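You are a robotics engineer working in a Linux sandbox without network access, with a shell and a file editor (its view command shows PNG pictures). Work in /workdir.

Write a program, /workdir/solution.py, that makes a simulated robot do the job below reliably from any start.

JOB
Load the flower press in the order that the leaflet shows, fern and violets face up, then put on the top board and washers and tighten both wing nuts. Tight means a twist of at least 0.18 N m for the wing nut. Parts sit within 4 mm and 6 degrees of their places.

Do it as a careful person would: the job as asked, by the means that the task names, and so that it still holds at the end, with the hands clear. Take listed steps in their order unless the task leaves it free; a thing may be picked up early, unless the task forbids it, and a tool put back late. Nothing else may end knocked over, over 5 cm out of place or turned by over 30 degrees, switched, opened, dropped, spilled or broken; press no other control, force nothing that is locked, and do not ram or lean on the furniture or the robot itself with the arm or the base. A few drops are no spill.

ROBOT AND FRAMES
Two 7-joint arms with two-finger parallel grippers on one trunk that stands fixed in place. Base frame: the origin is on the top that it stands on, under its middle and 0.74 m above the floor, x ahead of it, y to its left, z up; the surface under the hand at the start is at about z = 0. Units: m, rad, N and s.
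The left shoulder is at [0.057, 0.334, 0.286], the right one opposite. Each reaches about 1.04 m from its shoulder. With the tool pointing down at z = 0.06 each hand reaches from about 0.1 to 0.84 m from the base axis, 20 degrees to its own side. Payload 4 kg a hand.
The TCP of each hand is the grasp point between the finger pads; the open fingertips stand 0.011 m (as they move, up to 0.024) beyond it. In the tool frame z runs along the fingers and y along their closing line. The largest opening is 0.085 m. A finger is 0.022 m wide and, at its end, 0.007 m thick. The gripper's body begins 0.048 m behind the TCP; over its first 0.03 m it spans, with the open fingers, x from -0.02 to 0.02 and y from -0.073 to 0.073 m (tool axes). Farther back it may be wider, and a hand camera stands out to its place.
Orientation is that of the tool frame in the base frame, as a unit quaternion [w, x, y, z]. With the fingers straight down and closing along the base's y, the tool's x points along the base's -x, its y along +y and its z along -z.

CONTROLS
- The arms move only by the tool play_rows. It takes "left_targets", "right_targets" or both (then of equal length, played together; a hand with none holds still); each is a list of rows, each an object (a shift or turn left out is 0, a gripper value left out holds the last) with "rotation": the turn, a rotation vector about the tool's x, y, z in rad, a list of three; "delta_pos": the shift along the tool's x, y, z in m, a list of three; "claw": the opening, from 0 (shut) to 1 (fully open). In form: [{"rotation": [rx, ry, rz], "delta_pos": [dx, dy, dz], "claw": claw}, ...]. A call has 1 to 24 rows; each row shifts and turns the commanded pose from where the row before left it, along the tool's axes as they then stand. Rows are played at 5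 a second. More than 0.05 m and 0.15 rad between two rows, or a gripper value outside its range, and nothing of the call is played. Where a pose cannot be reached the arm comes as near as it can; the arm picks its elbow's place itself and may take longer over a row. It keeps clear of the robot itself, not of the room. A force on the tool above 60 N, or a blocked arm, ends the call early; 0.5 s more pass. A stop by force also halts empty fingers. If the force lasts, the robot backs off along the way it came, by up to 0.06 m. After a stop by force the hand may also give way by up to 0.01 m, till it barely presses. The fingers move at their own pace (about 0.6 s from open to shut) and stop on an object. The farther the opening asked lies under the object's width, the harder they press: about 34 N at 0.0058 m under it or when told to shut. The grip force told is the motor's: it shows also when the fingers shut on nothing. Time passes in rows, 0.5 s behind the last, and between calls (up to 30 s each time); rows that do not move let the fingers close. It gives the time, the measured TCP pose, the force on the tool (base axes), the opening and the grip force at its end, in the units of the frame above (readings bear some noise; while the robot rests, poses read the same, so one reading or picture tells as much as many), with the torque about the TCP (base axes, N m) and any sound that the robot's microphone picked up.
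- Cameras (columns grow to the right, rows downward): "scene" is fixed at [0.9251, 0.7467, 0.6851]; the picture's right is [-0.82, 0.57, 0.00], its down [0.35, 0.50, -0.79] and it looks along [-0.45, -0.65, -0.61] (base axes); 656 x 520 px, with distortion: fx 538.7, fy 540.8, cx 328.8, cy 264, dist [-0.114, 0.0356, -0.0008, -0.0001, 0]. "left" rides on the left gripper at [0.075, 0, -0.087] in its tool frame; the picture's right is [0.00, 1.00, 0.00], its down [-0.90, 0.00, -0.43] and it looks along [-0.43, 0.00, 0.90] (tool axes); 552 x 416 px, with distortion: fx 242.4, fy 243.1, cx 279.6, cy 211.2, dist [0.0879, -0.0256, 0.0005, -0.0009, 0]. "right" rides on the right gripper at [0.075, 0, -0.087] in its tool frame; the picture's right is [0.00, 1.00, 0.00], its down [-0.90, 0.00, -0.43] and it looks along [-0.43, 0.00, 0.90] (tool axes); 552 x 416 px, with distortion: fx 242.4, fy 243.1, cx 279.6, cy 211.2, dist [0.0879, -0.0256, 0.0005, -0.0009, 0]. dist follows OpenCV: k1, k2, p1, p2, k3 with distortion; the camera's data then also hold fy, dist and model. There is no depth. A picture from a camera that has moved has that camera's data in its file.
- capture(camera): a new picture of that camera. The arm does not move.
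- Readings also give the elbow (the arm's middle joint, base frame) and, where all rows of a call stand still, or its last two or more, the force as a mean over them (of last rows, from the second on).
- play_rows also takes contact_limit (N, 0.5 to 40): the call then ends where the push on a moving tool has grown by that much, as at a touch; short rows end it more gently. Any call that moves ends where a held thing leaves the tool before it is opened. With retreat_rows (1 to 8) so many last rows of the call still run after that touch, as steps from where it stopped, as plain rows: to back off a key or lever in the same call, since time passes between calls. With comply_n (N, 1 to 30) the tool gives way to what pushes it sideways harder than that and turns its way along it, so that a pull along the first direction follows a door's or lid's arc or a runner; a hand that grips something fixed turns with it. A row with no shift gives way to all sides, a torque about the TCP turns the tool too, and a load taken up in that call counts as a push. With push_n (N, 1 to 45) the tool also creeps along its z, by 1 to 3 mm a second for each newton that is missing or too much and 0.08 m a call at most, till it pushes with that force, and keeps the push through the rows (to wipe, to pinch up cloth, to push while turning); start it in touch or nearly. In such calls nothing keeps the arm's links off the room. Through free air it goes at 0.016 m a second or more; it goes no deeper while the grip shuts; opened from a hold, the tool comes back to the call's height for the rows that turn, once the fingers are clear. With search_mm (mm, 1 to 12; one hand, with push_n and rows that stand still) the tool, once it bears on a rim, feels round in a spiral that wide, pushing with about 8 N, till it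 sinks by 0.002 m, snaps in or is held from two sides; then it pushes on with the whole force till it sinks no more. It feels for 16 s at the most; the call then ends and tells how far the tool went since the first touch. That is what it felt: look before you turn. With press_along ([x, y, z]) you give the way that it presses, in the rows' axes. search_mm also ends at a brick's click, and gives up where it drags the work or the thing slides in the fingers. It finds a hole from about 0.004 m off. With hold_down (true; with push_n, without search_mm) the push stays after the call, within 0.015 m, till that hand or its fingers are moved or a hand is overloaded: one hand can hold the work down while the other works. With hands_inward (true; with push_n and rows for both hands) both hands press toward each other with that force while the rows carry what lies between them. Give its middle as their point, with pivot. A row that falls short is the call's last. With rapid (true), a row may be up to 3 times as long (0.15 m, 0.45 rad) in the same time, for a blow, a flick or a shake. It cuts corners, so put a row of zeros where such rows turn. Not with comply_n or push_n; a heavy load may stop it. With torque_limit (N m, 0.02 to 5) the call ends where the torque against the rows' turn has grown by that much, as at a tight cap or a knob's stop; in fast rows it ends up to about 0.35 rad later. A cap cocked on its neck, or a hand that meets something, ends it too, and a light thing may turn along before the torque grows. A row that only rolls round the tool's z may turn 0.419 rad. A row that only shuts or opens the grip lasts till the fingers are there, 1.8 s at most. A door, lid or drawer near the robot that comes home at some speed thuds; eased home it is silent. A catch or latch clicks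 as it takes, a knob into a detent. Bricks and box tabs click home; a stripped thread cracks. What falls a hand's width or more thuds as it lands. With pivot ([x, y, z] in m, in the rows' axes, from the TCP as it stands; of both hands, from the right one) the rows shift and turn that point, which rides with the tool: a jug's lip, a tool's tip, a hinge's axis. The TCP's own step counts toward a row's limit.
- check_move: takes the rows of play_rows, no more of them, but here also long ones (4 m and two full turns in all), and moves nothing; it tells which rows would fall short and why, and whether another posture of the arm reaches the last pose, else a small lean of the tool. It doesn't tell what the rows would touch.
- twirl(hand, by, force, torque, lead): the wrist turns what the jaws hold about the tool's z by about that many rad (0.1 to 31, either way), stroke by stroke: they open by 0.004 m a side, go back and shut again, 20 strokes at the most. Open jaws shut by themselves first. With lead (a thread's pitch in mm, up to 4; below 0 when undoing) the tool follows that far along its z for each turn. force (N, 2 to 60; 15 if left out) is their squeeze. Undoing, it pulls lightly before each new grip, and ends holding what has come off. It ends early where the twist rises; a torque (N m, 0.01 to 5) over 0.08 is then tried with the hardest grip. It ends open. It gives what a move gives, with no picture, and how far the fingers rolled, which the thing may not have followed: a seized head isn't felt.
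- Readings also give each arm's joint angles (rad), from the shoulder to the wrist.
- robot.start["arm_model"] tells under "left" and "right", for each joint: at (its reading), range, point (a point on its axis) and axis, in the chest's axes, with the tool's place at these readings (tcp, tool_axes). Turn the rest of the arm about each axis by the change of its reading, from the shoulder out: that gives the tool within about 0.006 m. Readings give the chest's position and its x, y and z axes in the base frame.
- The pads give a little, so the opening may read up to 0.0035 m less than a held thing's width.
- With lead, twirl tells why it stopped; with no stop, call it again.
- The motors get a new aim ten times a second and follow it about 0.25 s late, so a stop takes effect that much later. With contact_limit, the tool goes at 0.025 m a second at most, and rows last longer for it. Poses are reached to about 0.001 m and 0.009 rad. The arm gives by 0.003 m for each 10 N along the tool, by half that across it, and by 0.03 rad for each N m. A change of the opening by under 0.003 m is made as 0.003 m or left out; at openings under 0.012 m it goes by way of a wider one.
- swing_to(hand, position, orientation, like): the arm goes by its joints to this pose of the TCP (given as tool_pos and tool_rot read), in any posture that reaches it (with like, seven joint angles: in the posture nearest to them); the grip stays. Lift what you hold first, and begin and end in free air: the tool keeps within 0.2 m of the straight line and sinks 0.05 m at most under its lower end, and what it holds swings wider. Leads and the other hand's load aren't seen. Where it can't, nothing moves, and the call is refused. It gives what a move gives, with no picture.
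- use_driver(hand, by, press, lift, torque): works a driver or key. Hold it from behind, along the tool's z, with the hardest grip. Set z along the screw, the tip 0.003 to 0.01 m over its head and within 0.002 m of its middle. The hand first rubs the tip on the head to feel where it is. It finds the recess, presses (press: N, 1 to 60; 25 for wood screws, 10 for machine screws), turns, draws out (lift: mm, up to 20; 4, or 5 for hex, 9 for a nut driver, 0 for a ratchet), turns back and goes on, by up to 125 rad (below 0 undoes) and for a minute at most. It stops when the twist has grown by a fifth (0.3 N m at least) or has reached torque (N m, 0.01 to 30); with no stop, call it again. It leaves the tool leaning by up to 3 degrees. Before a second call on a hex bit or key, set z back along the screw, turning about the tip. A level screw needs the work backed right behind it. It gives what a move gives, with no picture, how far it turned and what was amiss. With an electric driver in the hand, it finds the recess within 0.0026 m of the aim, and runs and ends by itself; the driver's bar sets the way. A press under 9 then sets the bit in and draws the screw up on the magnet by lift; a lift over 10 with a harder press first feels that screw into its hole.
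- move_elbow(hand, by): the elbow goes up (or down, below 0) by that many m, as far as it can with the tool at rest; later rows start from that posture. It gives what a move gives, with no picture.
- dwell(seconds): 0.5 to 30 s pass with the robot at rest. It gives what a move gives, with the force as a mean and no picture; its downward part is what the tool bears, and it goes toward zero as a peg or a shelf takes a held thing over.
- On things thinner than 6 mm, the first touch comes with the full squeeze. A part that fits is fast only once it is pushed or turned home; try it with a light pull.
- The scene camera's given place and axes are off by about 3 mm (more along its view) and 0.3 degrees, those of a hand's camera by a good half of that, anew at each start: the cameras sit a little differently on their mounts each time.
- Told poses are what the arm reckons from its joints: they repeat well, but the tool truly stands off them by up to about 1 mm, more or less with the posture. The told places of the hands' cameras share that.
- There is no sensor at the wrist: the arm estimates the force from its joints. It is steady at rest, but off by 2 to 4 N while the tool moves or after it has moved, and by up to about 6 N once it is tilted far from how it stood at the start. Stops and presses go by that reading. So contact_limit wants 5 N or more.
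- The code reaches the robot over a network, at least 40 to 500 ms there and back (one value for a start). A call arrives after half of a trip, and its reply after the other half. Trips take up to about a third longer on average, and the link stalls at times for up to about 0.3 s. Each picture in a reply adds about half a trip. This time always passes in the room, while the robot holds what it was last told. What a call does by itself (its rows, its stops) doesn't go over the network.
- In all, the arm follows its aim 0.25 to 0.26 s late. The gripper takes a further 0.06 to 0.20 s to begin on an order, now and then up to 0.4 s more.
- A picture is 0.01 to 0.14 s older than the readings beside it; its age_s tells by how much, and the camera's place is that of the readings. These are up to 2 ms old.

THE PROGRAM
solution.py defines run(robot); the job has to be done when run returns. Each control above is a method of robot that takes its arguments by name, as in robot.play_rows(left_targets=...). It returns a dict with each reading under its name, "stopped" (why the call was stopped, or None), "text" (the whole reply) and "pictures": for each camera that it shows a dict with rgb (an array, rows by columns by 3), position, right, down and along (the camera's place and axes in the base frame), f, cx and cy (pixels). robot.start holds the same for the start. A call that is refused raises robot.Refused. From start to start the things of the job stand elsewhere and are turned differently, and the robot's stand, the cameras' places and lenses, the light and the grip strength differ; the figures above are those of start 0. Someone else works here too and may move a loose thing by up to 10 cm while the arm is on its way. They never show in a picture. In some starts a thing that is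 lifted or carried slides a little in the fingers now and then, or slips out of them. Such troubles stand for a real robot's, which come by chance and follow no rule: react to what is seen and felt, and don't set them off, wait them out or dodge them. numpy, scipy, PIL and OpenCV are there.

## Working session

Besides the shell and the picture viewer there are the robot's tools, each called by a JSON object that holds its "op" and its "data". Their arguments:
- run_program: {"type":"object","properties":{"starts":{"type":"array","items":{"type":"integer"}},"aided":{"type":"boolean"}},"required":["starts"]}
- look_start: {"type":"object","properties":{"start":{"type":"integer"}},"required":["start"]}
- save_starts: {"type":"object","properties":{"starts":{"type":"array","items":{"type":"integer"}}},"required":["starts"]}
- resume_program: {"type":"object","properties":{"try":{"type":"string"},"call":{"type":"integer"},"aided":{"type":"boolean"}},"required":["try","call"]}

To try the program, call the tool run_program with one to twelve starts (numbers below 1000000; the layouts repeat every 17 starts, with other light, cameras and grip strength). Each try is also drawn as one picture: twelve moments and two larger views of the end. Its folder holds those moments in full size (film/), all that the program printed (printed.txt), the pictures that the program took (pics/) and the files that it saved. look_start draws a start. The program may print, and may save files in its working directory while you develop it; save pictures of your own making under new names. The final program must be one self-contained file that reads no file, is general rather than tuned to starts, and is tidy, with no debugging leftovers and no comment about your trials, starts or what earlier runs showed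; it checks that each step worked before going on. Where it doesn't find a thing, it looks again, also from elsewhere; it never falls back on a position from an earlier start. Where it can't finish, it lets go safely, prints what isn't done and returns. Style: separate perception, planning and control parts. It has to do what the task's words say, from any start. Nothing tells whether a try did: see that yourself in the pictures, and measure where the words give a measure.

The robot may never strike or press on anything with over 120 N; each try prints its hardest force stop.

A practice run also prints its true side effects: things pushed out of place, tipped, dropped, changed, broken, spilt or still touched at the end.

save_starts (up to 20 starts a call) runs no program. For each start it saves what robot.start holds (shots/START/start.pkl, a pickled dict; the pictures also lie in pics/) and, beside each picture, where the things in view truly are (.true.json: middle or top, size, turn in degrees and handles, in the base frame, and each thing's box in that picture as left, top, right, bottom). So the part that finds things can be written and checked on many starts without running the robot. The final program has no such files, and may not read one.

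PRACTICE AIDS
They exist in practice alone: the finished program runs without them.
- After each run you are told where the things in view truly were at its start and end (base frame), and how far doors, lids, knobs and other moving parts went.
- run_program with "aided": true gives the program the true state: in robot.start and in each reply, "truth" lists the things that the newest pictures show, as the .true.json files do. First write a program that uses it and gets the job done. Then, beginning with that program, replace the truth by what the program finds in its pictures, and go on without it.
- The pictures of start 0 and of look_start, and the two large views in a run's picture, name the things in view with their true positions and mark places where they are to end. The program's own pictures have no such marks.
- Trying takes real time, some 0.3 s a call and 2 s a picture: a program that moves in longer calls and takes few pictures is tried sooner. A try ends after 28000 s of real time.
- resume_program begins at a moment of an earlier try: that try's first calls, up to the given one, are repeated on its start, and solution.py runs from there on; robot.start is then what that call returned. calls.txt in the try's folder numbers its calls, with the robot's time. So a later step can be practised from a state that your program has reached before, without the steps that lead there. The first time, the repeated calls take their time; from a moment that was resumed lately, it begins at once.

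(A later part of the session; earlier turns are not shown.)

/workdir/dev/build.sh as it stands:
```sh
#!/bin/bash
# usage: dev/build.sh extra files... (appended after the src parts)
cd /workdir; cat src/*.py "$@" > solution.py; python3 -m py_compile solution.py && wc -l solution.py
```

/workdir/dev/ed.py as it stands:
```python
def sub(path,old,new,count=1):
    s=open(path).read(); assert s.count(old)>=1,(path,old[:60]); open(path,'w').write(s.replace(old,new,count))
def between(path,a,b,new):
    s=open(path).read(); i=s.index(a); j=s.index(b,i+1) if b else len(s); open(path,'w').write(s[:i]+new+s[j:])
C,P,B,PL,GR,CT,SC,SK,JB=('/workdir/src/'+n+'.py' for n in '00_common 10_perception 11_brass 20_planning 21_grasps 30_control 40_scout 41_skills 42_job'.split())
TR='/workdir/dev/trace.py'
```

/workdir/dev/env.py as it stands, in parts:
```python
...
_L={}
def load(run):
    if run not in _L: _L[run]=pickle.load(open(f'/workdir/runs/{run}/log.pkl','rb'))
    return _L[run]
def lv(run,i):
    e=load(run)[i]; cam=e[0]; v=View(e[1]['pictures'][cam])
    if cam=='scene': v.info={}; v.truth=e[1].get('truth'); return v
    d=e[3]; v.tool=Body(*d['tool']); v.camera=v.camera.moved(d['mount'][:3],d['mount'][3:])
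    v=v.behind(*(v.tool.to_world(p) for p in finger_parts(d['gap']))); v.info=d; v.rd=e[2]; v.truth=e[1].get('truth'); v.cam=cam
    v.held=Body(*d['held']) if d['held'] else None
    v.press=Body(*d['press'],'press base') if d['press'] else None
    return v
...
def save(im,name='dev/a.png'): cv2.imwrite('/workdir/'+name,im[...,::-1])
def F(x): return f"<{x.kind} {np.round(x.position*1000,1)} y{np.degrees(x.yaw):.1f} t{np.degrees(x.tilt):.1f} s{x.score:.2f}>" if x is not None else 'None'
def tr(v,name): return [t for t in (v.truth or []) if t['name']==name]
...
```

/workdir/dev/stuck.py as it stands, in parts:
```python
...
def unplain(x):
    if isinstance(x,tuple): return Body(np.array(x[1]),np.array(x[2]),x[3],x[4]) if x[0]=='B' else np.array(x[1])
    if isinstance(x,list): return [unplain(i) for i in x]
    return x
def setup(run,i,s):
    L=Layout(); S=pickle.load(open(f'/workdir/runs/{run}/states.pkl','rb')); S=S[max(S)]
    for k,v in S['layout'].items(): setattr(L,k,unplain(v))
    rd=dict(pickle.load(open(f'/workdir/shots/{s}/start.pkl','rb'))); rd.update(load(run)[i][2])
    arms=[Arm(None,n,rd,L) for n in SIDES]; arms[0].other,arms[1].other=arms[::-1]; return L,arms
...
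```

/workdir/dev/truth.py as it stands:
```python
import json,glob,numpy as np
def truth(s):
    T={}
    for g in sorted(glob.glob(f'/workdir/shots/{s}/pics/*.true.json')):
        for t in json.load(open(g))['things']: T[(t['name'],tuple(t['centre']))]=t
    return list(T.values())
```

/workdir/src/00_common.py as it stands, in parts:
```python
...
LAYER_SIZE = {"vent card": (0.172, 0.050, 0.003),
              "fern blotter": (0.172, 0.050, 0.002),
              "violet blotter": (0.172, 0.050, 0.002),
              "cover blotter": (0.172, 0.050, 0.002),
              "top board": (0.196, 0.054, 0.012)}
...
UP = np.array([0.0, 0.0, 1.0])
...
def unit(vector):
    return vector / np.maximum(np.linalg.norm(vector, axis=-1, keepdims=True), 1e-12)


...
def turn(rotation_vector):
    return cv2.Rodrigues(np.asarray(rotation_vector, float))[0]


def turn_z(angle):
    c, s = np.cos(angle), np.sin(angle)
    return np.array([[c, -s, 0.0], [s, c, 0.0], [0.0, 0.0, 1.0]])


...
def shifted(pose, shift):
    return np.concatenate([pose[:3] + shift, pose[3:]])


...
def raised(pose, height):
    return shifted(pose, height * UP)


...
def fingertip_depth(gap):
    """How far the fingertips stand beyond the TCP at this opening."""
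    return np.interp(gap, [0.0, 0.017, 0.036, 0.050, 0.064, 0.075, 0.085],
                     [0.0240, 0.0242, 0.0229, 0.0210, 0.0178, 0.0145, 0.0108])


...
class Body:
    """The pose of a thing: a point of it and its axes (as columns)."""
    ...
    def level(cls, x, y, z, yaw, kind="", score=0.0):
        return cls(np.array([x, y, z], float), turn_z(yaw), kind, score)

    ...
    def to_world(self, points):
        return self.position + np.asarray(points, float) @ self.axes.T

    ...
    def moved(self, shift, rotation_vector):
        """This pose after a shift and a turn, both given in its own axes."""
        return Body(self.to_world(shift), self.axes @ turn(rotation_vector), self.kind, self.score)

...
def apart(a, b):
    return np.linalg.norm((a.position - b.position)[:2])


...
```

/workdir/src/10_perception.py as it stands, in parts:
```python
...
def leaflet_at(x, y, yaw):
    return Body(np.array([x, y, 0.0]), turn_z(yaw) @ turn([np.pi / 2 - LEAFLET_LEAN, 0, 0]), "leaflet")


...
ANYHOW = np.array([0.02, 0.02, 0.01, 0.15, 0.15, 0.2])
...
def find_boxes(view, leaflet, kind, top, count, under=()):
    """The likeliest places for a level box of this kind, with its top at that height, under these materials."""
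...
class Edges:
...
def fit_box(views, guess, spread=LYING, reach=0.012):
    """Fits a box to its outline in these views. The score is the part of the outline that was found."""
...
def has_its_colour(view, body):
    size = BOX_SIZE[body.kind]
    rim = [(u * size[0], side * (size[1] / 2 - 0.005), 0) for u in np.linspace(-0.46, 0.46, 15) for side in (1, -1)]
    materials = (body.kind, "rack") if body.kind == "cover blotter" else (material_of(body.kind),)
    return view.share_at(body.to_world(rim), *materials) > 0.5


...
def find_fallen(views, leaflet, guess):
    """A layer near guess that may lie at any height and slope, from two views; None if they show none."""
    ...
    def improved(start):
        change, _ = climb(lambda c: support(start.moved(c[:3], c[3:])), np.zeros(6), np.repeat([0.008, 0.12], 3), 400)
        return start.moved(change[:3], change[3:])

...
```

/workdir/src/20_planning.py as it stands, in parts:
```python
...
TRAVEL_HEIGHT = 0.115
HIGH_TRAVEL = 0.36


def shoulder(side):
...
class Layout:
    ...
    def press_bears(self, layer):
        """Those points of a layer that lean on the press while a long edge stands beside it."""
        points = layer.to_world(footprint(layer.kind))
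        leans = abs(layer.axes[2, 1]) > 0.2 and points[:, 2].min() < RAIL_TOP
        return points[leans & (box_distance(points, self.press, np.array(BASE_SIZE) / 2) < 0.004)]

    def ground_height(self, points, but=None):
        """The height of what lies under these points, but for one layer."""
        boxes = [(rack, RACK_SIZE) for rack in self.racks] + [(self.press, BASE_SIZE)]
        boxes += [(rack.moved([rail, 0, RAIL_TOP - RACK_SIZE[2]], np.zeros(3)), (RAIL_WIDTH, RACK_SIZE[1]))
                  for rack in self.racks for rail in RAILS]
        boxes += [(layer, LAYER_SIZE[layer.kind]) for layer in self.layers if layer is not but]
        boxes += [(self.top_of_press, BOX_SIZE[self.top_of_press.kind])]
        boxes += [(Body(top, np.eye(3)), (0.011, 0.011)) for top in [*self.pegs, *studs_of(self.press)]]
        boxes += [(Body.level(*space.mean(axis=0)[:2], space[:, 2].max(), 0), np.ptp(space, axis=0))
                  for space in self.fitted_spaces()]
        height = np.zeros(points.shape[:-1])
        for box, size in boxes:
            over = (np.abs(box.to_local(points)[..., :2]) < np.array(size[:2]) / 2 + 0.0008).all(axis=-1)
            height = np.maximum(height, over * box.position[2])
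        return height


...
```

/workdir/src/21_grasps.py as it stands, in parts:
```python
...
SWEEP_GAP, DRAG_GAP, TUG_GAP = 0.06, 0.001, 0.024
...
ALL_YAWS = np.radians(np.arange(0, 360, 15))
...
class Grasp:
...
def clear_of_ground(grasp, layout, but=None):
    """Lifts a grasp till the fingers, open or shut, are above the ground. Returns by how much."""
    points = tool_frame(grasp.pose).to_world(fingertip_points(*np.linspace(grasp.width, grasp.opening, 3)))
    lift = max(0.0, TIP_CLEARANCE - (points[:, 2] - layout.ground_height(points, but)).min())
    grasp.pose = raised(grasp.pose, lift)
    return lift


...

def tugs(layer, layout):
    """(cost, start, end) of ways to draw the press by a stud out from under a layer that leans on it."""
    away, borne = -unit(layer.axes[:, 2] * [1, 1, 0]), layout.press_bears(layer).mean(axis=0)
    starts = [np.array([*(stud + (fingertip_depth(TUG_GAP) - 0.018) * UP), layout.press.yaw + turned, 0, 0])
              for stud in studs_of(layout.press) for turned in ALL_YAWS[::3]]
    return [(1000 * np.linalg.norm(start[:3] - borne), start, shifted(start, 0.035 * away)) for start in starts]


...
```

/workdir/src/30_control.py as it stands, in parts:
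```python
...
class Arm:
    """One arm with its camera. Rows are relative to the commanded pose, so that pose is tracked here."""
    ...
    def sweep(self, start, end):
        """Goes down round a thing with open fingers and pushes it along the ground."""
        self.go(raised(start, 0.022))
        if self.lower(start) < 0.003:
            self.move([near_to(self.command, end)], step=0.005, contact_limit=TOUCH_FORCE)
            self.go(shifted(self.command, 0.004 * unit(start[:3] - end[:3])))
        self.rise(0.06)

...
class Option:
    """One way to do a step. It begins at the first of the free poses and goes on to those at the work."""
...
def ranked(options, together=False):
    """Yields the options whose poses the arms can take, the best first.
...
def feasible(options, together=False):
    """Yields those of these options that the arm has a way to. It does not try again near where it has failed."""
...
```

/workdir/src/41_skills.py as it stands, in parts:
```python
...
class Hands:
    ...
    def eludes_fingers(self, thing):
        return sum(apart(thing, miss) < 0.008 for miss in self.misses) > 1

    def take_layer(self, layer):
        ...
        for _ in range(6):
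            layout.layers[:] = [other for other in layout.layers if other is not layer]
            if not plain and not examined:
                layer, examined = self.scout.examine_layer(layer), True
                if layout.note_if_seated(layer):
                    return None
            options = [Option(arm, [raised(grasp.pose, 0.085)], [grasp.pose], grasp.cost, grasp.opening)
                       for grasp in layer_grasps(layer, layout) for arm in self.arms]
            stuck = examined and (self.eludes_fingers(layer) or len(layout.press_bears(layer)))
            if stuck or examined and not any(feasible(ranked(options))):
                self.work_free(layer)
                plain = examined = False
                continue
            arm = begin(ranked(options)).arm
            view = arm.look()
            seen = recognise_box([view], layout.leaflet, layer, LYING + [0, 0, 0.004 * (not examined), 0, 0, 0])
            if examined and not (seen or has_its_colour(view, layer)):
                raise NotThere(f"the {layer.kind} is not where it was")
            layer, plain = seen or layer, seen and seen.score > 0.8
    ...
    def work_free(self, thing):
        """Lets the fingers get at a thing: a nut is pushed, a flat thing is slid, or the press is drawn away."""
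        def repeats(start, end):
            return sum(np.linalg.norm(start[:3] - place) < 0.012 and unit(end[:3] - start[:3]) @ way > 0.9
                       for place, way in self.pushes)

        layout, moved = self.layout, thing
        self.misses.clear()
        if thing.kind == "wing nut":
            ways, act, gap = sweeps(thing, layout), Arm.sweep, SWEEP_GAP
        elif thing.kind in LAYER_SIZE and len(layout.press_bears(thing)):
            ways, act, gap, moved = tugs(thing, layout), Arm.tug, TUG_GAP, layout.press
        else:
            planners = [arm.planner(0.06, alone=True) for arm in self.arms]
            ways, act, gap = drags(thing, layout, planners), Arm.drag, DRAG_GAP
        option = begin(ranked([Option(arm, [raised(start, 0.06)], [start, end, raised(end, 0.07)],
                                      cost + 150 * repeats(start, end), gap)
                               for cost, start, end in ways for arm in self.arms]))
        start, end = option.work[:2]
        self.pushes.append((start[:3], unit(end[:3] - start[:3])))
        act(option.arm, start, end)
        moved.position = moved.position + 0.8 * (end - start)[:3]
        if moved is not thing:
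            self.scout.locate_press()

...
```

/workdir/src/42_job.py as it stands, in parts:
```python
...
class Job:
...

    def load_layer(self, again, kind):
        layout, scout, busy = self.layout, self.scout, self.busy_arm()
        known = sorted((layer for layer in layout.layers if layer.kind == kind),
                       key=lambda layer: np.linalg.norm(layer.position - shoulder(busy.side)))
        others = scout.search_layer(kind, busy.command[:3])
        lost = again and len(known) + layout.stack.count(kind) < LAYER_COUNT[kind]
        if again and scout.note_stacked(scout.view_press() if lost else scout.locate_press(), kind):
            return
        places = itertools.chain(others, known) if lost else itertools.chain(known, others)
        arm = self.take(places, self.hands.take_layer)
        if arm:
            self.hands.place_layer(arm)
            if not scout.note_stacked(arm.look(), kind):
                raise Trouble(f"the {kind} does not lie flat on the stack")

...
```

```bash
cd /workdir && for r in 042_start13 042_start12 042_start4 042_start5; do grep -E "find_fallen" runs/$r/trace.txt | sed -E 's/<leaflet[^>]*>//' | cut -c1-200 | head -12; echo; done; grep -E "INJECT|drag|tug|close_on" runs/042_start5/trace.txt | cut -c1-200; grep -n "INJECTED cover" -A12 runs/042_start13/trace.txt | cut -c1-200
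```

```text
  95.0 w  117 find_fallen (V8,V9)  <vent card [455.  15.  45.] y40.0 t0.0 r0 s0.79> -> None 
 239.2 w  323 find_fallen (V26,V27)  <fern blotter [415.  55.  10.] y50.0 t0.0 r0 s0.77> -> <fern blotter [429.8  51.2  23.5] y46.9 t16.4 r-0 s1.00> 
 627.0 w  969 find_fallen (V72,V73)  <fern blotter [380.  20.  10.] y110.0 t0.0 r0 s0.81> -> <fern blotter [389.5  24.8  20.8] y126.7 t13.0 r-12 s1.00> 
 704.3 w 1103 find_fallen (V82,V83)  <cover blotter [495.  -5.  45.] y50.0 t0.0 r0 s0.91> -> <cover blotter [475.5  -5.7  26.7] y47.9 t13.3 r1 s1.00> 

  84.4 w  107 find_fallen (V8,V9)  <vent card [495. -70.  10.] y0.0 t0.0 r0 s0.48> -> <vent card [490.4 -64.8  14.9] y3.4 t31.2 r0 s0.94> 
 109.9 w  145 find_fallen (V11,V12)  <vent card [490.5 -64.7  13.1] y3.5 t24.4 r0 s0.75> -> <vent card [490.7 -65.8  12.8] y4.0 t25.6 r0 s0.95> 
 139.2 w  185 find_fallen (V14,V15)  <vent card [490.7 -65.8  12.8] y4.0 t25.6 r0 s0.95> -> <vent card [491.6 -63.6   4.1] y4.4 t3.6 r-0 s0.82> 
 191.6 w  269 find_fallen (V21,V22)  <vent card [510. 105.  10.] y90.0 t0.0 r0 s0.89> -> <vent card [512.  115.2  21.6] y91.2 t0.0 r0 s0.98> 
 266.7 w  409 find_fallen (V30,V31)  <fern blotter [490.  40.  45.] y5.0 t0.0 r0 s0.91> -> None 
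 290.6 w  438 find_fallen (V35,V36)  <fern blotter [755. 250.  10.] y20.0 t0.0 r0 s0.65> -> None 
 297.3 w  447 find_fallen (V37,V38)  <fern blotter [765. 250.  45.] y15.0 t0.0 r0 s0.52> -> None 
 368.3 w  534 find_fallen (V48,V49)  <fern blotter [490.  40.  45.] y5.0 t0.0 r0 s0.91> -> None 
 404.6 w  575 find_fallen (V53,V54)  <fern blotter [785. 390.  45.] y0.0 t0.0 r0 s0.61> -> None 
 463.0 w  647 find_fallen (V64,V65)  <fern blotter [490.  40.  45.] y5.0 t0.0 r0 s0.91> -> None 
 548.7 w  749 find_fallen (V78,V79)  <fern blotter [490.  40.  45.] y5.0 t0.0 r0 s0.91> -> None 
 580.1 w  788 find_fallen (V83,V84)  <fern blotter [775. 450.  45.] y0.0 t0.0 r0 s0.48> -> None 

  82.6 w  102 find_fallen (V8,V9)  <vent card [385. -20.  10.] y90.0 t0.0 r0 s0.67> -> <vent card [389.3 -18.   13.6] y89.9 t28.1 r-1 s0.90> 
 118.4 w  164 find_fallen (V11,V12)  <vent card [389.3 -18.   13.6] y89.9 t28.1 r-1 s0.90> -> <vent card [387.  -19.5   3.6] y89.9 t3.8 r1 s0.86> 
 184.2 w  270 find_fallen (V20,V21)  <fern blotter [545.   0.  10.] y80.0 t0.0 r0 s0.94> -> <fern blotter [540.6 -10.1   1.5] y78.4 t5.3 r1 s1.00> 
 203.1 w  305 find_fallen (V22,V23)  <fern blotter [561.7 -20.1   2. ] y78.4 t0.0 r0 s1.00> -> <fern blotter [563.1 -17.9   0.9] y78.4 t2.1 r-0 s0.90> 
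 250.2 w  376 find_fallen (V28,V29)  <fern blotter [415. -10.  10.] y160.0 t0.0 r0 s0.89> -> <fern blotter [416.4  -2.4  18.4] y174.2 t11.7 r-11 s1.00> 
 311.4 w  472 find_fallen (V37,V38)  <cover blotter [210. 190.  45.] y0.0 t0.0 r0 s0.50> -> None 
 318.1 w  483 find_fallen (V40,V41)  <cover blotter [465. -20.  10.] y80.0 t0.0 r0 s0.72> -> <cover blotter [453.2 -15.3  42.2] y78.7 t58.3 r1 s0.96> 
 337.2 w  519 find_fallen (V42,V43)  <cover blotter [386.  -19.3  43.9] y78.5 t57.5 r0 s0.61> -> <cover blotter [400.9  -3.4   1.7] y78.2 t3.4 r-0 s1.00> 
 355.8 w  551 find_fallen (V44,V45)  <cover blotter [377.5  -4.7   2. ] y78.2 t0.0 r0 s1.00> -> <cover blotter [379.   -3.4   1.4] y78.6 t2.5 r0 s1.00> 

  91.8 w  112 find_fallen (V8,V9)  <vent card [380. -20.  10.] y115.0 t0.0 r0 s0.86> -> <vent card [387.7 -17.4  22.5] y112.6 t4.0 r-0 s0.99> 
 226.9 w  339 find_fallen (V21,V22)  <cover blotter [510.  25.  45.] y115.0 t0.0 r0 s0.79> -> <cover blotter [469.6  16.2  12.4] y112.3 t29.3 r-1 s1.00> 
 253.7 w  386 find_fallen (V24,V25)  <cover blotter [469.3  15.9  12.2] y112.1 t24.4 r-0 s1.00> -> <cover blotter [471.9  16.8   1.1] y113.5 t0.0 r0 s1.00> 

  64.7 w   73 close_on right Grasp([200.9 -64.1  29.8][-137.    0.   -0.] feel=False c12) <vent card [183.4 -80.4  16.3] y43.0 t0.0 r0 s1.00> -> None gap 0.0499 F 41.5 J [ 1.   0.6 -0.   2.3  0.1  0.3
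  75.2 w   90 INJECTED vent card [399.4 -13.   20. ] 0.08
 117.4 w  151 close_on right Grasp([384.5 -11.2  44.5][112.8  19.5  -0. ] feel=True c93) <vent card [387.2 -17.7  23. ] y112.8 t0.0 r0 s0.96> -> None gap 0.0499 F 42.2 J [ 1.2  0.8  0.4  1.7  0.   0.9
 159.7 w  225 close_on left Grasp([599.5 202.9  30.3][-131.9    0.    -0. ] feel=False c0) <fern blotter [599.5 202.9  15.8] y48.1 t0.0 r0 s1.00> -> None gap 0.0499 F 41.7 J [ 0.5  0.9  0.5  1.5 -0.5 
 198.5 w  292 close_on left Grasp([ 241.6 -141.1   30.6][42.8  0.  -0. ] feel=False c0) <cover blotter [ 241.6 -141.1   16.1] y42.8 t0.0 r0 s1.00> -> None gap 0.0499 F 43.2 J [ 0.9  0.9 -0.4  1.6  0.5
 211.0 w  317 INJECTED cover blotter [464.3  11.4  20. ] 0.035
 246.1 w  374 tug right [391.   59.5  69.7][156.9   0.    0. ] [358.6  46.2  69.7][156.9   0.    0. ] -> None [359.   45.5 130.4][-203.1   -0.     0.2]
 274.1 w  415 close_on right Grasp([469.2  23.3  24.5][113.5  19.5  -0. ] feel=True c93) <cover blotter [472.   16.9   2. ] y113.5 t0.0 r0 s1.00> -> None gap 0.0499 F 41.4 J [ 1.1  1.   0.5  1.4 -0.1 
316: 687.4 w 1082 INJECTED cover blotter [449.8  16.4  20. ] 0.075
317- 687.4 w 1082 !! load_layer False cover blotter Trouble injected drop
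318- 689.6 w 1084 begin  -> Opt(right [444.8  21.3 115. ][225.2   0.    0. ] c0) 
319- 689.6 w 1085 measure_press V80 -> True <press base [445.  22.  20.] y45.2 t0.0 r0 s0.54>
320- 689.6 w 1085 note_stacked V80 cover blotter -> False 
321- 701.9 w 1099 begin  -> Opt(right [433.5 -18.6 216. ][140.   11.5   0. ] c0) 
322- 704.3 w 1103 find_fallen (V82,V83) <leaflet [290.2 140.5   0. ] y42.9 t60.0 r0 s0.89> <cover blotter [495.  -5.  45.] y50.0 t0.0 r0 s0.91> -> <cover blotter [475.5  -5.7  26.7] y47.9 t13.3 r1 s1.
323- 704.3 w 1104 examine_layer <cover blotter [495.  -5.  45.] y50.0 t0.0 r0 s0.91> -> <cover blotter [475.5  -5.7  26.7] y47.9 t13.3 r1 s1.00> 
324- 710.8 w 1110 begin  -> Opt(right [477.8  -8.  125.9][ 47.9  -0.6 -13.3] c0) 
325- 718.2 w 1119 settle right [477.5  -8.   62.9][ 47.9  -0.6 -13.3] -> None err [0.2 0.6 0.6][ 0.1  0.1 -0.1]
326- 720.1 w 1121 lower right [477.5  -8.   40.9][ 47.9  -0.6 -13.3] -> -0.0002 err [ 0.3 -0.4 -0.2][ 0.1  0.1 -0.1] F[0.3, 0.9, -0.9]
327- 723.8 w 1140 shut right 0.0500 0.0000 -> None gap 0.05 F 26.8 [477.8  -8.6  42.2][-312.1   -0.8  -13.5]
328- 723.8 w 1140 hold right <cover blotter [475.1  -5.6  26.8] y47.9 t13.3 r1 s1.00> 0.0000 -> None <cover blotter [-0.2  0.  15.9] y-179.9 t179.7 r0 s1.00>
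```

```bash
cd /workdir && cat > /tmp/c.py <<'EOF'
exec(open('/workdir/dev/env.py').read())
rows=[]
for run,ids in (('042_start13',(6,8,9)),('042_start12',(28,30,31)),('042_start13',(22,29,130))):
    L=load(run); ims=[]
    for i in ids:
        ims.append(cv2.resize(L[i][1]['pictures'][L[i][0]]['rgb'],(552,416)))
        print(run,i,[(t['name'],t['centre'],t['size'] if 'size' in t else '') for t in L[i][1].get('truth',[]) if np.linalg.norm(np.array(t['centre'][:2])-[.46,.02])<0.07])
    rows.append(np.hstack(ims))
save(np.vstack(rows))
EOF
python3 /tmp/c.py
```

```text
042_start13 6 [('press base', [0.445, 0.021, 0.032], [0.196, 0.076, 0.063]), ('vent card', [0.455, 0.012, 0.043], [0.172, 0.05, 0.003])]
042_start13 8 [('press base', [0.445, 0.021, 0.032], [0.196, 0.076, 0.063]), ('vent card', [0.455, 0.012, 0.043], [0.172, 0.05, 0.003])]
042_start13 9 [('press base', [0.445, 0.021, 0.032], [0.196, 0.076, 0.063]), ('vent card', [0.455, 0.012, 0.043], [0.172, 0.05, 0.003])]
042_start12 28 [('press base', [0.488, 0.031, 0.032], [0.196, 0.076, 0.063]), ('fern blotter', [0.488, 0.04, 0.047], [0.172, 0.05, 0.002]), ('vent card', [0.489, 0.031, 0.022], [0.172, 0.05, 0.003])]
042_start12 30 [('press base', [0.488, 0.031, 0.032], [0.196, 0.076, 0.063]), ('fern blotter', [0.488, 0.04, 0.047], [0.172, 0.05, 0.002]), ('vent card', [0.489, 0.031, 0.022], [0.172, 0.05, 0.003])]
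042_start12 31 [('press base', [0.488, 0.031, 0.032], [0.196, 0.076, 0.063]), ('fern blotter', [0.488, 0.04, 0.047], [0.172, 0.05, 0.002]), ('vent card', [0.489, 0.031, 0.022], [0.172, 0.05, 0.003])]
042_start13 22 [('press base', [0.446, 0.021, 0.032], [0.196, 0.076, 0.063]), ('vent card', [0.446, 0.021, 0.024], [0.172, 0.05, 0.003]), ('vent card', [0.466, 0.001, 0.022], [0.172, 0.05, 0.003])]
042_start13 29 [('press base', [0.446, 0.021, 0.032], [0.196, 0.076, 0.063]), ('vent card', [0.446, 0.021, 0.024], [0.172, 0.05, 0.003]), ('vent card', [0.466, 0.001, 0.022], [0.172, 0.05, 0.003])]
042_start13 130 [('press base', [0.446, 0.021, 0.032], [0.196, 0.076, 0.063]), ('vent card', [0.446, 0.021, 0.024], [0.172, 0.05, 0.003]), ('fern blotter', [0.447, 0.021, 0.027], [0.172, 0.05, 0.002]), ('vent card', [0.467, 0.001, 0.022], [0.172, 0.05, 0.003])]
```

View /workdir/dev/a.png

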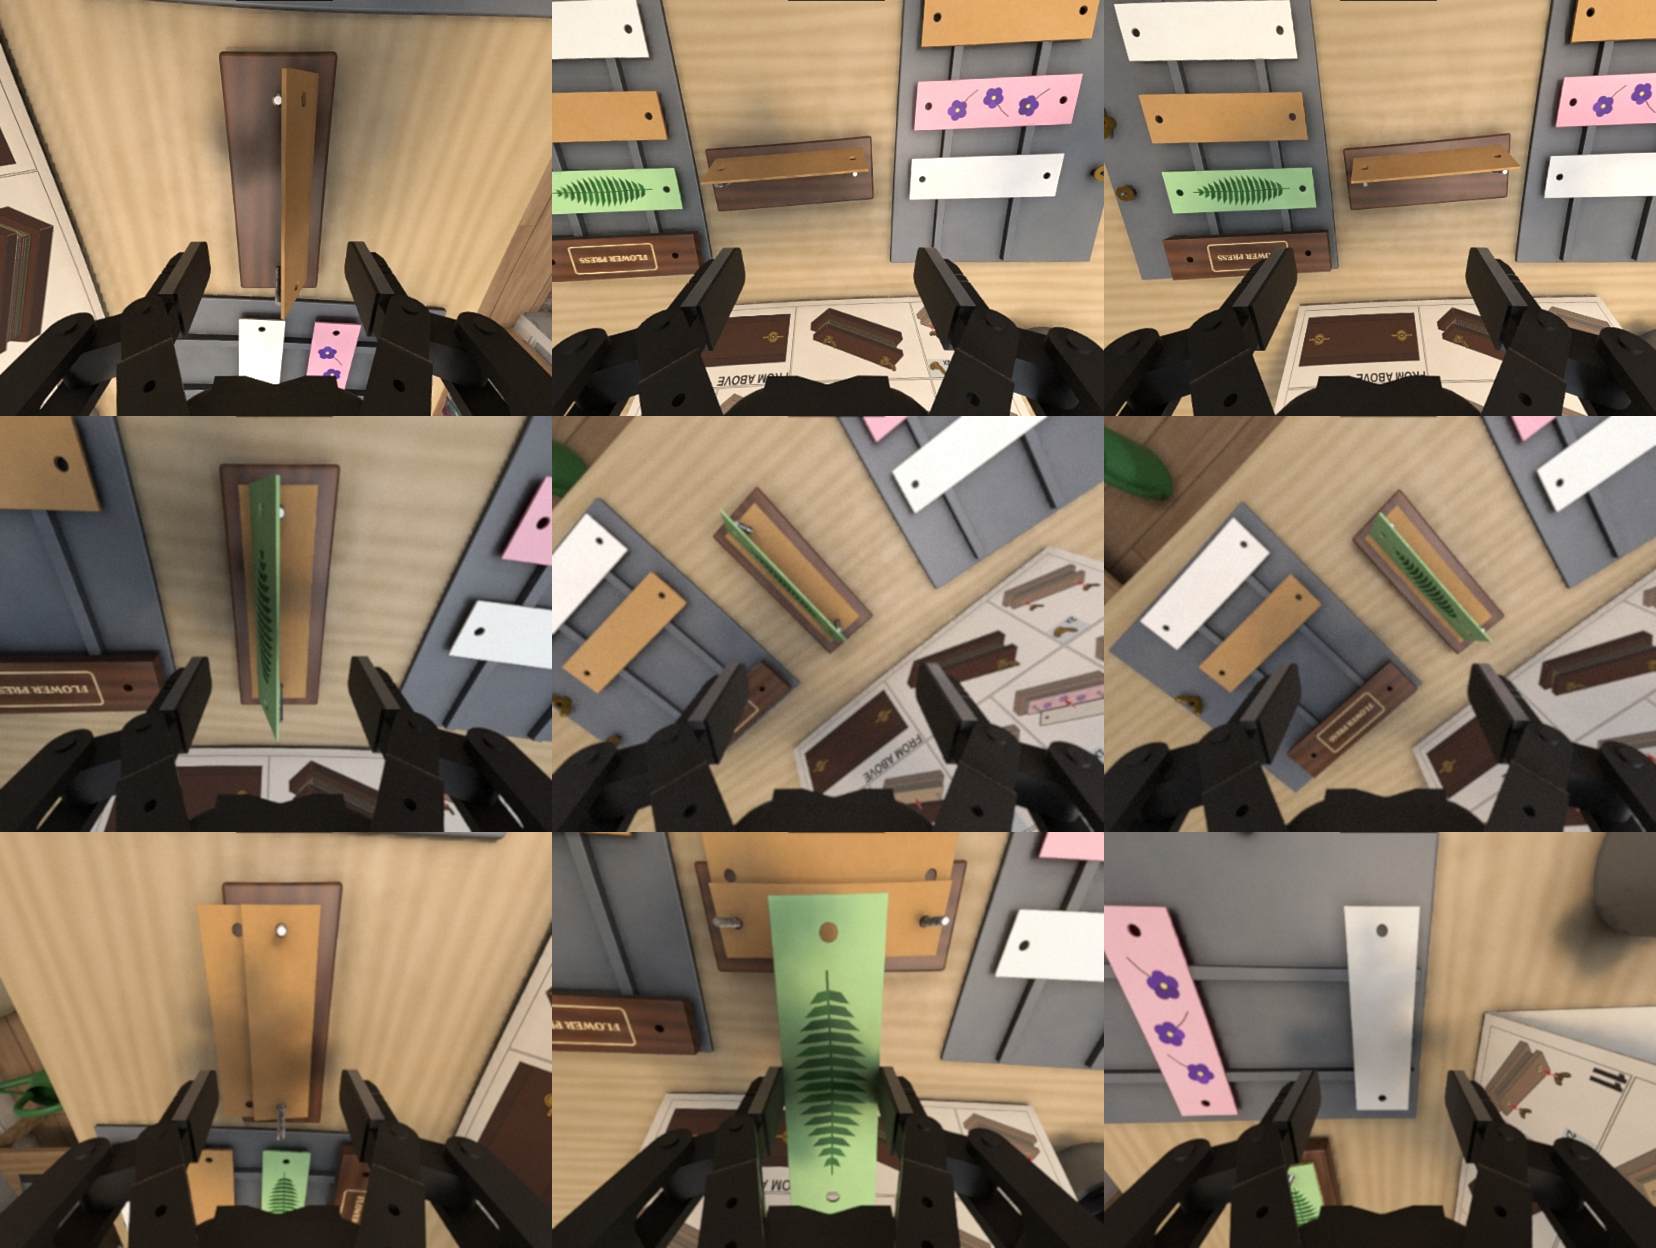

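```bash
cd /workdir && cp src/10_perception.py /tmp/old_perc.py && python3 - <<'EOF'
exec(open('/workdir/dev/ed.py').read())
between(P,'''    starts = [box.moved(np.zeros(3), [0, slope, 0])''','''def fit_mount''','''    boxes = [box for top in (0.004, 0.018, 0.035, 0.05, 0.068)
             for box in find_boxes(views[0], leaflet, guess.kind, top, 3) if apart(box, guess) < 0.15]
    boxes.append(Body.level(*guess.position, guess.yaw, guess.kind))
    lying = [guess] + [box.moved(np.zeros(3), [0, slope, 0]) for box in boxes for slope in (-0.3, 0, 0.3)]
    standing = [box.moved(np.zeros(3), [lean, 0, 0]) for box in boxes for lean in (-1.25, -0.95, 0.95, 1.25)]
    rough = max(map(improved, sorted(lying, key=support)[-4:] + sorted(standing, key=support)[-3:]), key=support)
    layer = fit_box(views, improved(rough), ANYHOW, 0.006)
    if layer.tilt < 0.035:
        layer.axes = turn_z(layer.yaw)
    return layer if layer.score > 0.45 and any(has_its_colour(view, layer) for view in views) else None


''')
EOF
cat > /tmp/d.py <<'EOF'
exec(open('/workdir/dev/env.py').read())
import re
def cases(run):
    for l in open(f'/workdir/runs/{run}/trace.txt'):
        m=re.search(r'find_fallen \(V(\d+),V(\d+)\) <leaflet \[(.*?)\] y(\S+) .*?> <(.*?) \[(.*?)\] y(\S+) .*?> -> (.*)',l)
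        if m: yield int(m[1]),int(m[2]),leaflet_at(*np.array(m[3].split(),float)[:2]/1000,np.radians(float(m[4]))),Body.level(*np.array(m[6].split(),float)/1000,np.radians(float(m[7])),m[5]),m[8]
for run in sys.argv[1:]:
    for i,j,leaf,g,old in list(cases(run))[:22]:
        vs=[lv(run,i),lv(run,j)]; t=time.time(); r=find_fallen(vs,leaf,g)
        T=min(tr(vs[0],g.kind)+tr(vs[1],g.kind),key=lambda t:np.linalg.norm(t['centre']-g.position),default=None)
        print(run,i,'old',old.strip()[-52:],'new',F(r)[-48:],'true',T and T['centre'],round(time.time()-t,1))
    _L.clear()
EOF
export OMP_NUM_THREADS=1; python3 /tmp/d.py 042_start13 042_start4 042_start5 > /tmp/o1.txt & python3 /tmp/d.py 042_start12 > /tmp/o2.txt; wait; cat /tmp/o1.txt /tmp/o2.txt
```

```text
042_start13 8 old None new vent card [456.   10.7  43.6] y45.1 t64.4 s0.96> true [0.455, 0.012, 0.043] 1.2
042_start13 26 old n blotter [429.8  51.2  23.5] y46.9 t16.4 r-0 s1.00> new n blotter [429.8  51.2  23.5] y46.9 t16.4 s1.00> true [0.43, 0.051, 0.022] 1.2
042_start13 72 old blotter [389.5  24.8  20.8] y126.7 t13.0 r-12 s1.00> new  blotter [389.5  24.8  20.8] y126.7 t13.0 s1.00> true [0.391, 0.024, 0.02] 1.2
042_start13 82 old er blotter [475.5  -5.7  26.7] y47.9 t13.3 r1 s1.00> new r blotter [475.5  -5.7  26.7] y47.9 t13.3 s1.00> true [0.476, -0.006, 0.027] 1.0
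042_start4 8 old vent card [389.3 -18.   13.6] y89.9 t28.1 r-1 s0.90> new vent card [389.3 -18.   13.6] y89.9 t28.1 s0.90> true [0.39, -0.02, 0.012] 1.0
042_start4 11 old <vent card [387.  -19.5   3.6] y89.9 t3.8 r1 s0.86> new <vent card [387.  -19.5   3.6] y89.9 t3.9 s0.85> true [0.387, -0.02, 0.002] 1.2
042_start4 20 old ern blotter [540.6 -10.1   1.5] y78.4 t5.3 r1 s1.00> new rn blotter [540.6 -10.1   1.5] y78.4 t5.3 s1.00> true [0.541, -0.011, 0.001] 1.1
042_start4 22 old rn blotter [563.1 -17.9   0.9] y78.4 t2.1 r-0 s0.90> new rn blotter [563.1 -17.9   0.9] y78.4 t0.0 s0.90> true [0.563, -0.019, 0.001] 1.0
042_start4 28 old blotter [416.4  -2.4  18.4] y174.2 t11.7 r-11 s1.00> new  blotter [416.4  -2.4  18.4] y174.2 t11.7 s1.00> true [0.416, -0.003, 0.018] 1.0
042_start4 37 old None new None true [0.453, -0.016, 0.042] 0.8
042_start4 40 old er blotter [453.2 -15.3  42.2] y78.7 t58.3 r1 s0.96> new r blotter [453.2 -15.2  42.2] y78.7 t58.3 s0.96> true [0.453, -0.016, 0.042] 1.0
042_start4 42 old er blotter [400.9  -3.4   1.7] y78.2 t3.4 r-0 s1.00> new er blotter [400.9  -3.4   1.7] y78.2 t3.4 s1.00> true [0.4, -0.004, 0.001] 1.0
042_start4 44 old ver blotter [379.   -3.4   1.4] y78.6 t2.5 r0 s1.00> new er blotter [379.   -3.4   1.4] y78.6 t2.5 s1.00> true [0.378, -0.005, 0.001] 1.0
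042_start5 8 old vent card [387.7 -17.4  22.5] y112.6 t4.0 r-0 s0.99> new vent card [387.7 -17.4  22.5] y112.6 t4.0 s0.99> true [0.389, -0.018, 0.022] 1.0
042_start5 21 old  blotter [469.6  16.2  12.4] y112.3 t29.3 r-1 s1.00> new  blotter [469.6  16.2  12.4] y112.3 t29.3 s1.00> true [0.471, 0.016, 0.012] 1.0
042_start5 24 old er blotter [471.9  16.8   1.1] y113.5 t0.0 r0 s1.00> new r blotter [471.9  16.8   1.1] y113.5 t0.0 s1.00> true [0.474, 0.016, 0.001] 1.1
042_start12 8 old <vent card [490.4 -64.8  14.9] y3.4 t31.2 r0 s0.94> new <vent card [490.4 -64.8  14.9] y3.4 t31.2 s0.94> true [0.49, -0.065, 0.014] 1.3
042_start12 11 old <vent card [490.7 -65.8  12.8] y4.0 t25.6 r0 s0.95> new <vent card [490.7 -65.8  12.8] y4.0 t25.6 s0.95> true [0.49, -0.066, 0.011] 1.2
042_start12 14 old <vent card [491.6 -63.6   4.1] y4.4 t3.6 r-0 s0.82> new <vent card [491.6 -63.6   4.1] y4.4 t3.6 s0.82> true [0.491, -0.064, 0.002] 1.1
042_start12 21 old <vent card [512.  115.2  21.6] y91.2 t0.0 r0 s0.98> new <vent card [512.  115.2  21.6] y91.2 t0.0 s0.98> true [0.512, 0.116, 0.02] 1.0
042_start12 30 old None new rn blotter [489.2  43.4  46. ] y3.2 t71.7 s0.81> true [0.488, 0.04, 0.047] 0.8
042_start12 35 old None new None true [0.488, 0.04, 0.047] 1.1
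042_start12 37 old None new None true [0.488, 0.04, 0.047] 1.1
042_start12 48 old None new rn blotter [488.5  41.5  45.4] y3.3 t70.8 s0.92> true [0.488, 0.04, 0.047] 1.0
042_start12 53 old None new None true [0.488, 0.04, 0.047] 1.1
042_start12 64 old None new rn blotter [488.4  43.5  46. ] y3.3 t71.5 s0.78> true [0.488, 0.04, 0.047] 0.9
042_start12 78 old None new rn blotter [487.8  41.9  44.9] y3.4 t71.1 s0.96> true [0.488, 0.04, 0.047] 0.9
042_start12 83 old None new None true [0.488, 0.04, 0.047] 1.0
042_start12 88 old None new None true [0.488, 0.04, 0.047] 1.0
042_start12 97 old None new rn blotter [488.1  41.4  46.9] y3.4 t71.8 s0.88> true [0.488, 0.04, 0.047] 0.9
042_start12 102 old None new None true [0.488, 0.04, 0.047] 1.0
042_start12 107 old None new None true [0.488, 0.04, 0.047] 1.0
042_start12 115 old None new rn blotter [489.2  43.6  46. ] y3.3 t72.0 s0.86> true [0.488, 0.04, 0.047] 1.0
042_start12 128 old None new rn blotter [489.1  43.3  46.4] y3.2 t71.5 s0.82> true [0.488, 0.04, 0.047] 1.0
042_start12 143 old None new rn blotter [488.9  43.5  45.5] y3.2 t71.0 s0.74> true [0.488, 0.04, 0.047] 0.9
042_start12 148 old None new None true [0.488, 0.04, 0.047] 1.0
042_start12 159 old None new rn blotter [487.9  41.9  45.1] y3.4 t71.1 s0.93> true [0.488, 0.04, 0.047] 0.9
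042_start12 168 old None new None true [0.488, 0.04, 0.047] 0.9
```

```bash
cd /workdir && python3 - <<'EOF'
exec(open('/workdir/dev/ed.py').read())
sub(GR,'''def tugs(layer, layout):
''','''def topples(layer, layout):
    """(cost, start, end) of ways to push over a layer that stands on a long edge, away from what it leans on."""
    edges = layer.to_world([[0, side * LAYER_SIZE[layer.kind][1] / 2, 0] for side in (1, -1)])
    foot, top = sorted(edges, key=lambda edge: edge[2])
    away, ways = unit(layer.axes[:, 2] * [1, 1, 0]), []
    for turned, depth in itertools.product(ALL_YAWS[::3], (0.012, 0.006)):
        start = np.array([*(top - 0.026 * away + (fingertip_depth(DRAG_GAP) - depth) * UP), layer.yaw + turned, 0, 0])
        end = shifted(start, (foot + 0.008 * away - start[:3]) * [1, 1, 0])
        if not any(clear_of_ground(Grasp(pose, DRAG_GAP, DRAG_GAP), layout) for pose in np.linspace(start, end, 5)):
            ways.append((-3000 * depth, start, end))
    return ways


def tugs(layer, layout):
''')
sub(PL,'''    def ground_height(self, points, but=None):
''','''    def is_propped(self, layer):
        return layer.tilt > STANDING or len(self.press_bears(layer)) > 0

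    def ground_height(self, points, but=None):
''')
sub(PL,'''HIGH_TRAVEL = 0.36
''','''HIGH_TRAVEL = 0.36
STANDING = 0.7                      # a steeper layer is better pushed over than grasped
''')
sub(SK,'''            stuck = examined and (self.eludes_fingers(layer) or len(layout.press_bears(layer)))
            if stuck or examined and not any(feasible(ranked(options))):
''','''            if examined and (self.eludes_fingers(layer) or layout.is_propped(layer)
                             or not any(feasible(ranked(options)))):
''')
sub(SK,'''"""Lets the fingers get at a thing: a nut is pushed, a flat thing is slid, or the press is drawn away."""''',
'''"""Lets the fingers get at a thing: it is pushed, slid or toppled, or the press is drawn away from it."""''')
sub(SK,'''            ways, act, gap, moved = tugs(thing, layout), Arm.tug, TUG_GAP, layout.press
''','''            ways, act, gap, moved = tugs(thing, layout), Arm.tug, TUG_GAP, layout.press
        elif thing.kind in LAYER_SIZE and thing.tilt > STANDING:
            ways, act, gap = topples(thing, layout), Arm.sweep, DRAG_GAP
''')
sub(CT,'''        """Goes down round a thing with open fingers and pushes it along the ground."""''','''        """Goes down beside a thing and pushes it along."""''')
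sub(JB,'''        places = itertools.chain(others, known) if lost else itertools.chain(known, others)
''','''        places = itertools.chain(others, known * (busy.attempt > 4)) if lost else itertools.chain(known, others)
''')
sub(JB,'''    def load_layer(self, again, kind):
''','''    def load_layer(self, again, kind):
        """A layer that has been lost is fetched before another of its kind, as it may lie in that one's way."""
''')
EOF
cat > /tmp/b.py <<'EOF'
__name__='x'
exec(open('/workdir/dev/stuck.py').read())
def setup_at(run,i,s,k=0):
    L,arms=setup(run,i,s); S=pickle.load(open(f'/workdir/runs/{run}/states.pkl','rb')); S=S[sorted(S)[k]]
    for k,v in S['layout'].items(): setattr(L,k,unplain(v))
    L.fitted=[]; return L,arms
def T(x,y,z,yaw,roll,kind): return Body(np.array([x,y,z]),turn_z(np.radians(yaw))@turn([np.radians(roll),0,0]),kind)
for run,i,s,k,thing in (('042_start13',9,13,1,T(.456,.0107,.0436,45,64.4,'vent card')),('042_start12',31,12,2,T(.4885,.0415,.0454,3.3,-71,'fern blotter'))):
    L,arms=setup_at(run,i,s,k); print(len(L.press_bears(thing)),thing.axes[:,2],F(L.press))
    opts=[Option(arm,[raised(a,0.06)],[a,b,raised(b,0.07)],c,DRAG_GAP) for c,a,b in topples(thing,L) for arm in arms]
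    o=next(feasible(ranked(opts)),None); print(len(opts),o and (o.arm.name,round(o.cost),o.work[0][:3]*1000,np.degrees(o.work[0][3]),(o.work[1]-o.work[0])[:2]*1000))
EOF
python3 /tmp/b.py; dev/build.sh; python3 dev/lint.py
```

```text
0 [ 0.64 -0.64  0.43] <press base [444.6  21.4  20. ] y45.0 t0.0 s1.00>
32 ('right', -36, array([429.98,  36.72,  78.16]), np.float64(135.0), array([ 39.32, -39.32]))
0 [-0.05  0.94  0.33] <press base [487.6  29.9  20. ] y3.4 t0.0 s1.00>
32 ('right', -36, array([490.47,   7.42,  81.05]), np.float64(138.3), array([-2.89, 50.2 ]))
2843 solution.py
undefined set()
unused set()
unknown attrs set()
long lines 0
```

```bash
cd /workdir && ls runs | tail -5 && wc -l src/*.py solution.py && cat dev/build.sh && cat dev/exp13.py | head -60
```

```text
041_start5
042_start12
042_start13
042_start4
042_start5
   193 src/00_common.py
   473 src/10_perception.py
   188 src/11_brass.py
   412 src/20_planning.py
   373 src/21_grasps.py
   417 src/30_control.py
   255 src/40_scout.py
   370 src/41_skills.py
   162 src/42_job.py
  2843 solution.py
  5686 total
#!/bin/bash
# usage: dev/build.sh extra files... (appended after the src parts)
cd /workdir; cat src/*.py "$@" > solution.py; python3 -m py_compile solution.py && wc -l solution.py

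PLAN={13:{'vent card':('press',0,0.012,0.08,0),'fern blotter':('press',0.01,-0.02,0.08,0.0),'cover blotter':('press',0.0,0.007,0.075,0.03)},
4:{'vent card':('press',0,-0.058,0.028,0),'fern blotter':('press',0.02,0.05,0.035,0.1),'cover blotter':('press',0.0,-0.016,0.078,0)},
5:{'vent card':('press',0,-0.018,0.08,0),'cover blotter':('press',0.0,0.05,0.035,0)},
12:{'vent card':('press',0,0.05,0.035,0),'fern blotter':('press',0,-0.01,0.076,0),'cover blotter':('press',0,0.022,0.08,0)}}
_inject=inject
def inject(h,arm):
    kind=arm.held.kind
    if PLAN.get(which(),{}).get(kind)=='turn':
        if not G.get(kind):
            G[kind]=1; h.put_aside(h.hand_over(arm)); raise Trouble('injected turn')
    else: _inject(h,arm)
def load_layers(self):
    for kind in self.order[:3]: self.persist(self.load_layer,kind)
    raise Trouble('end of test')
Job.load_layers=load_layers
```

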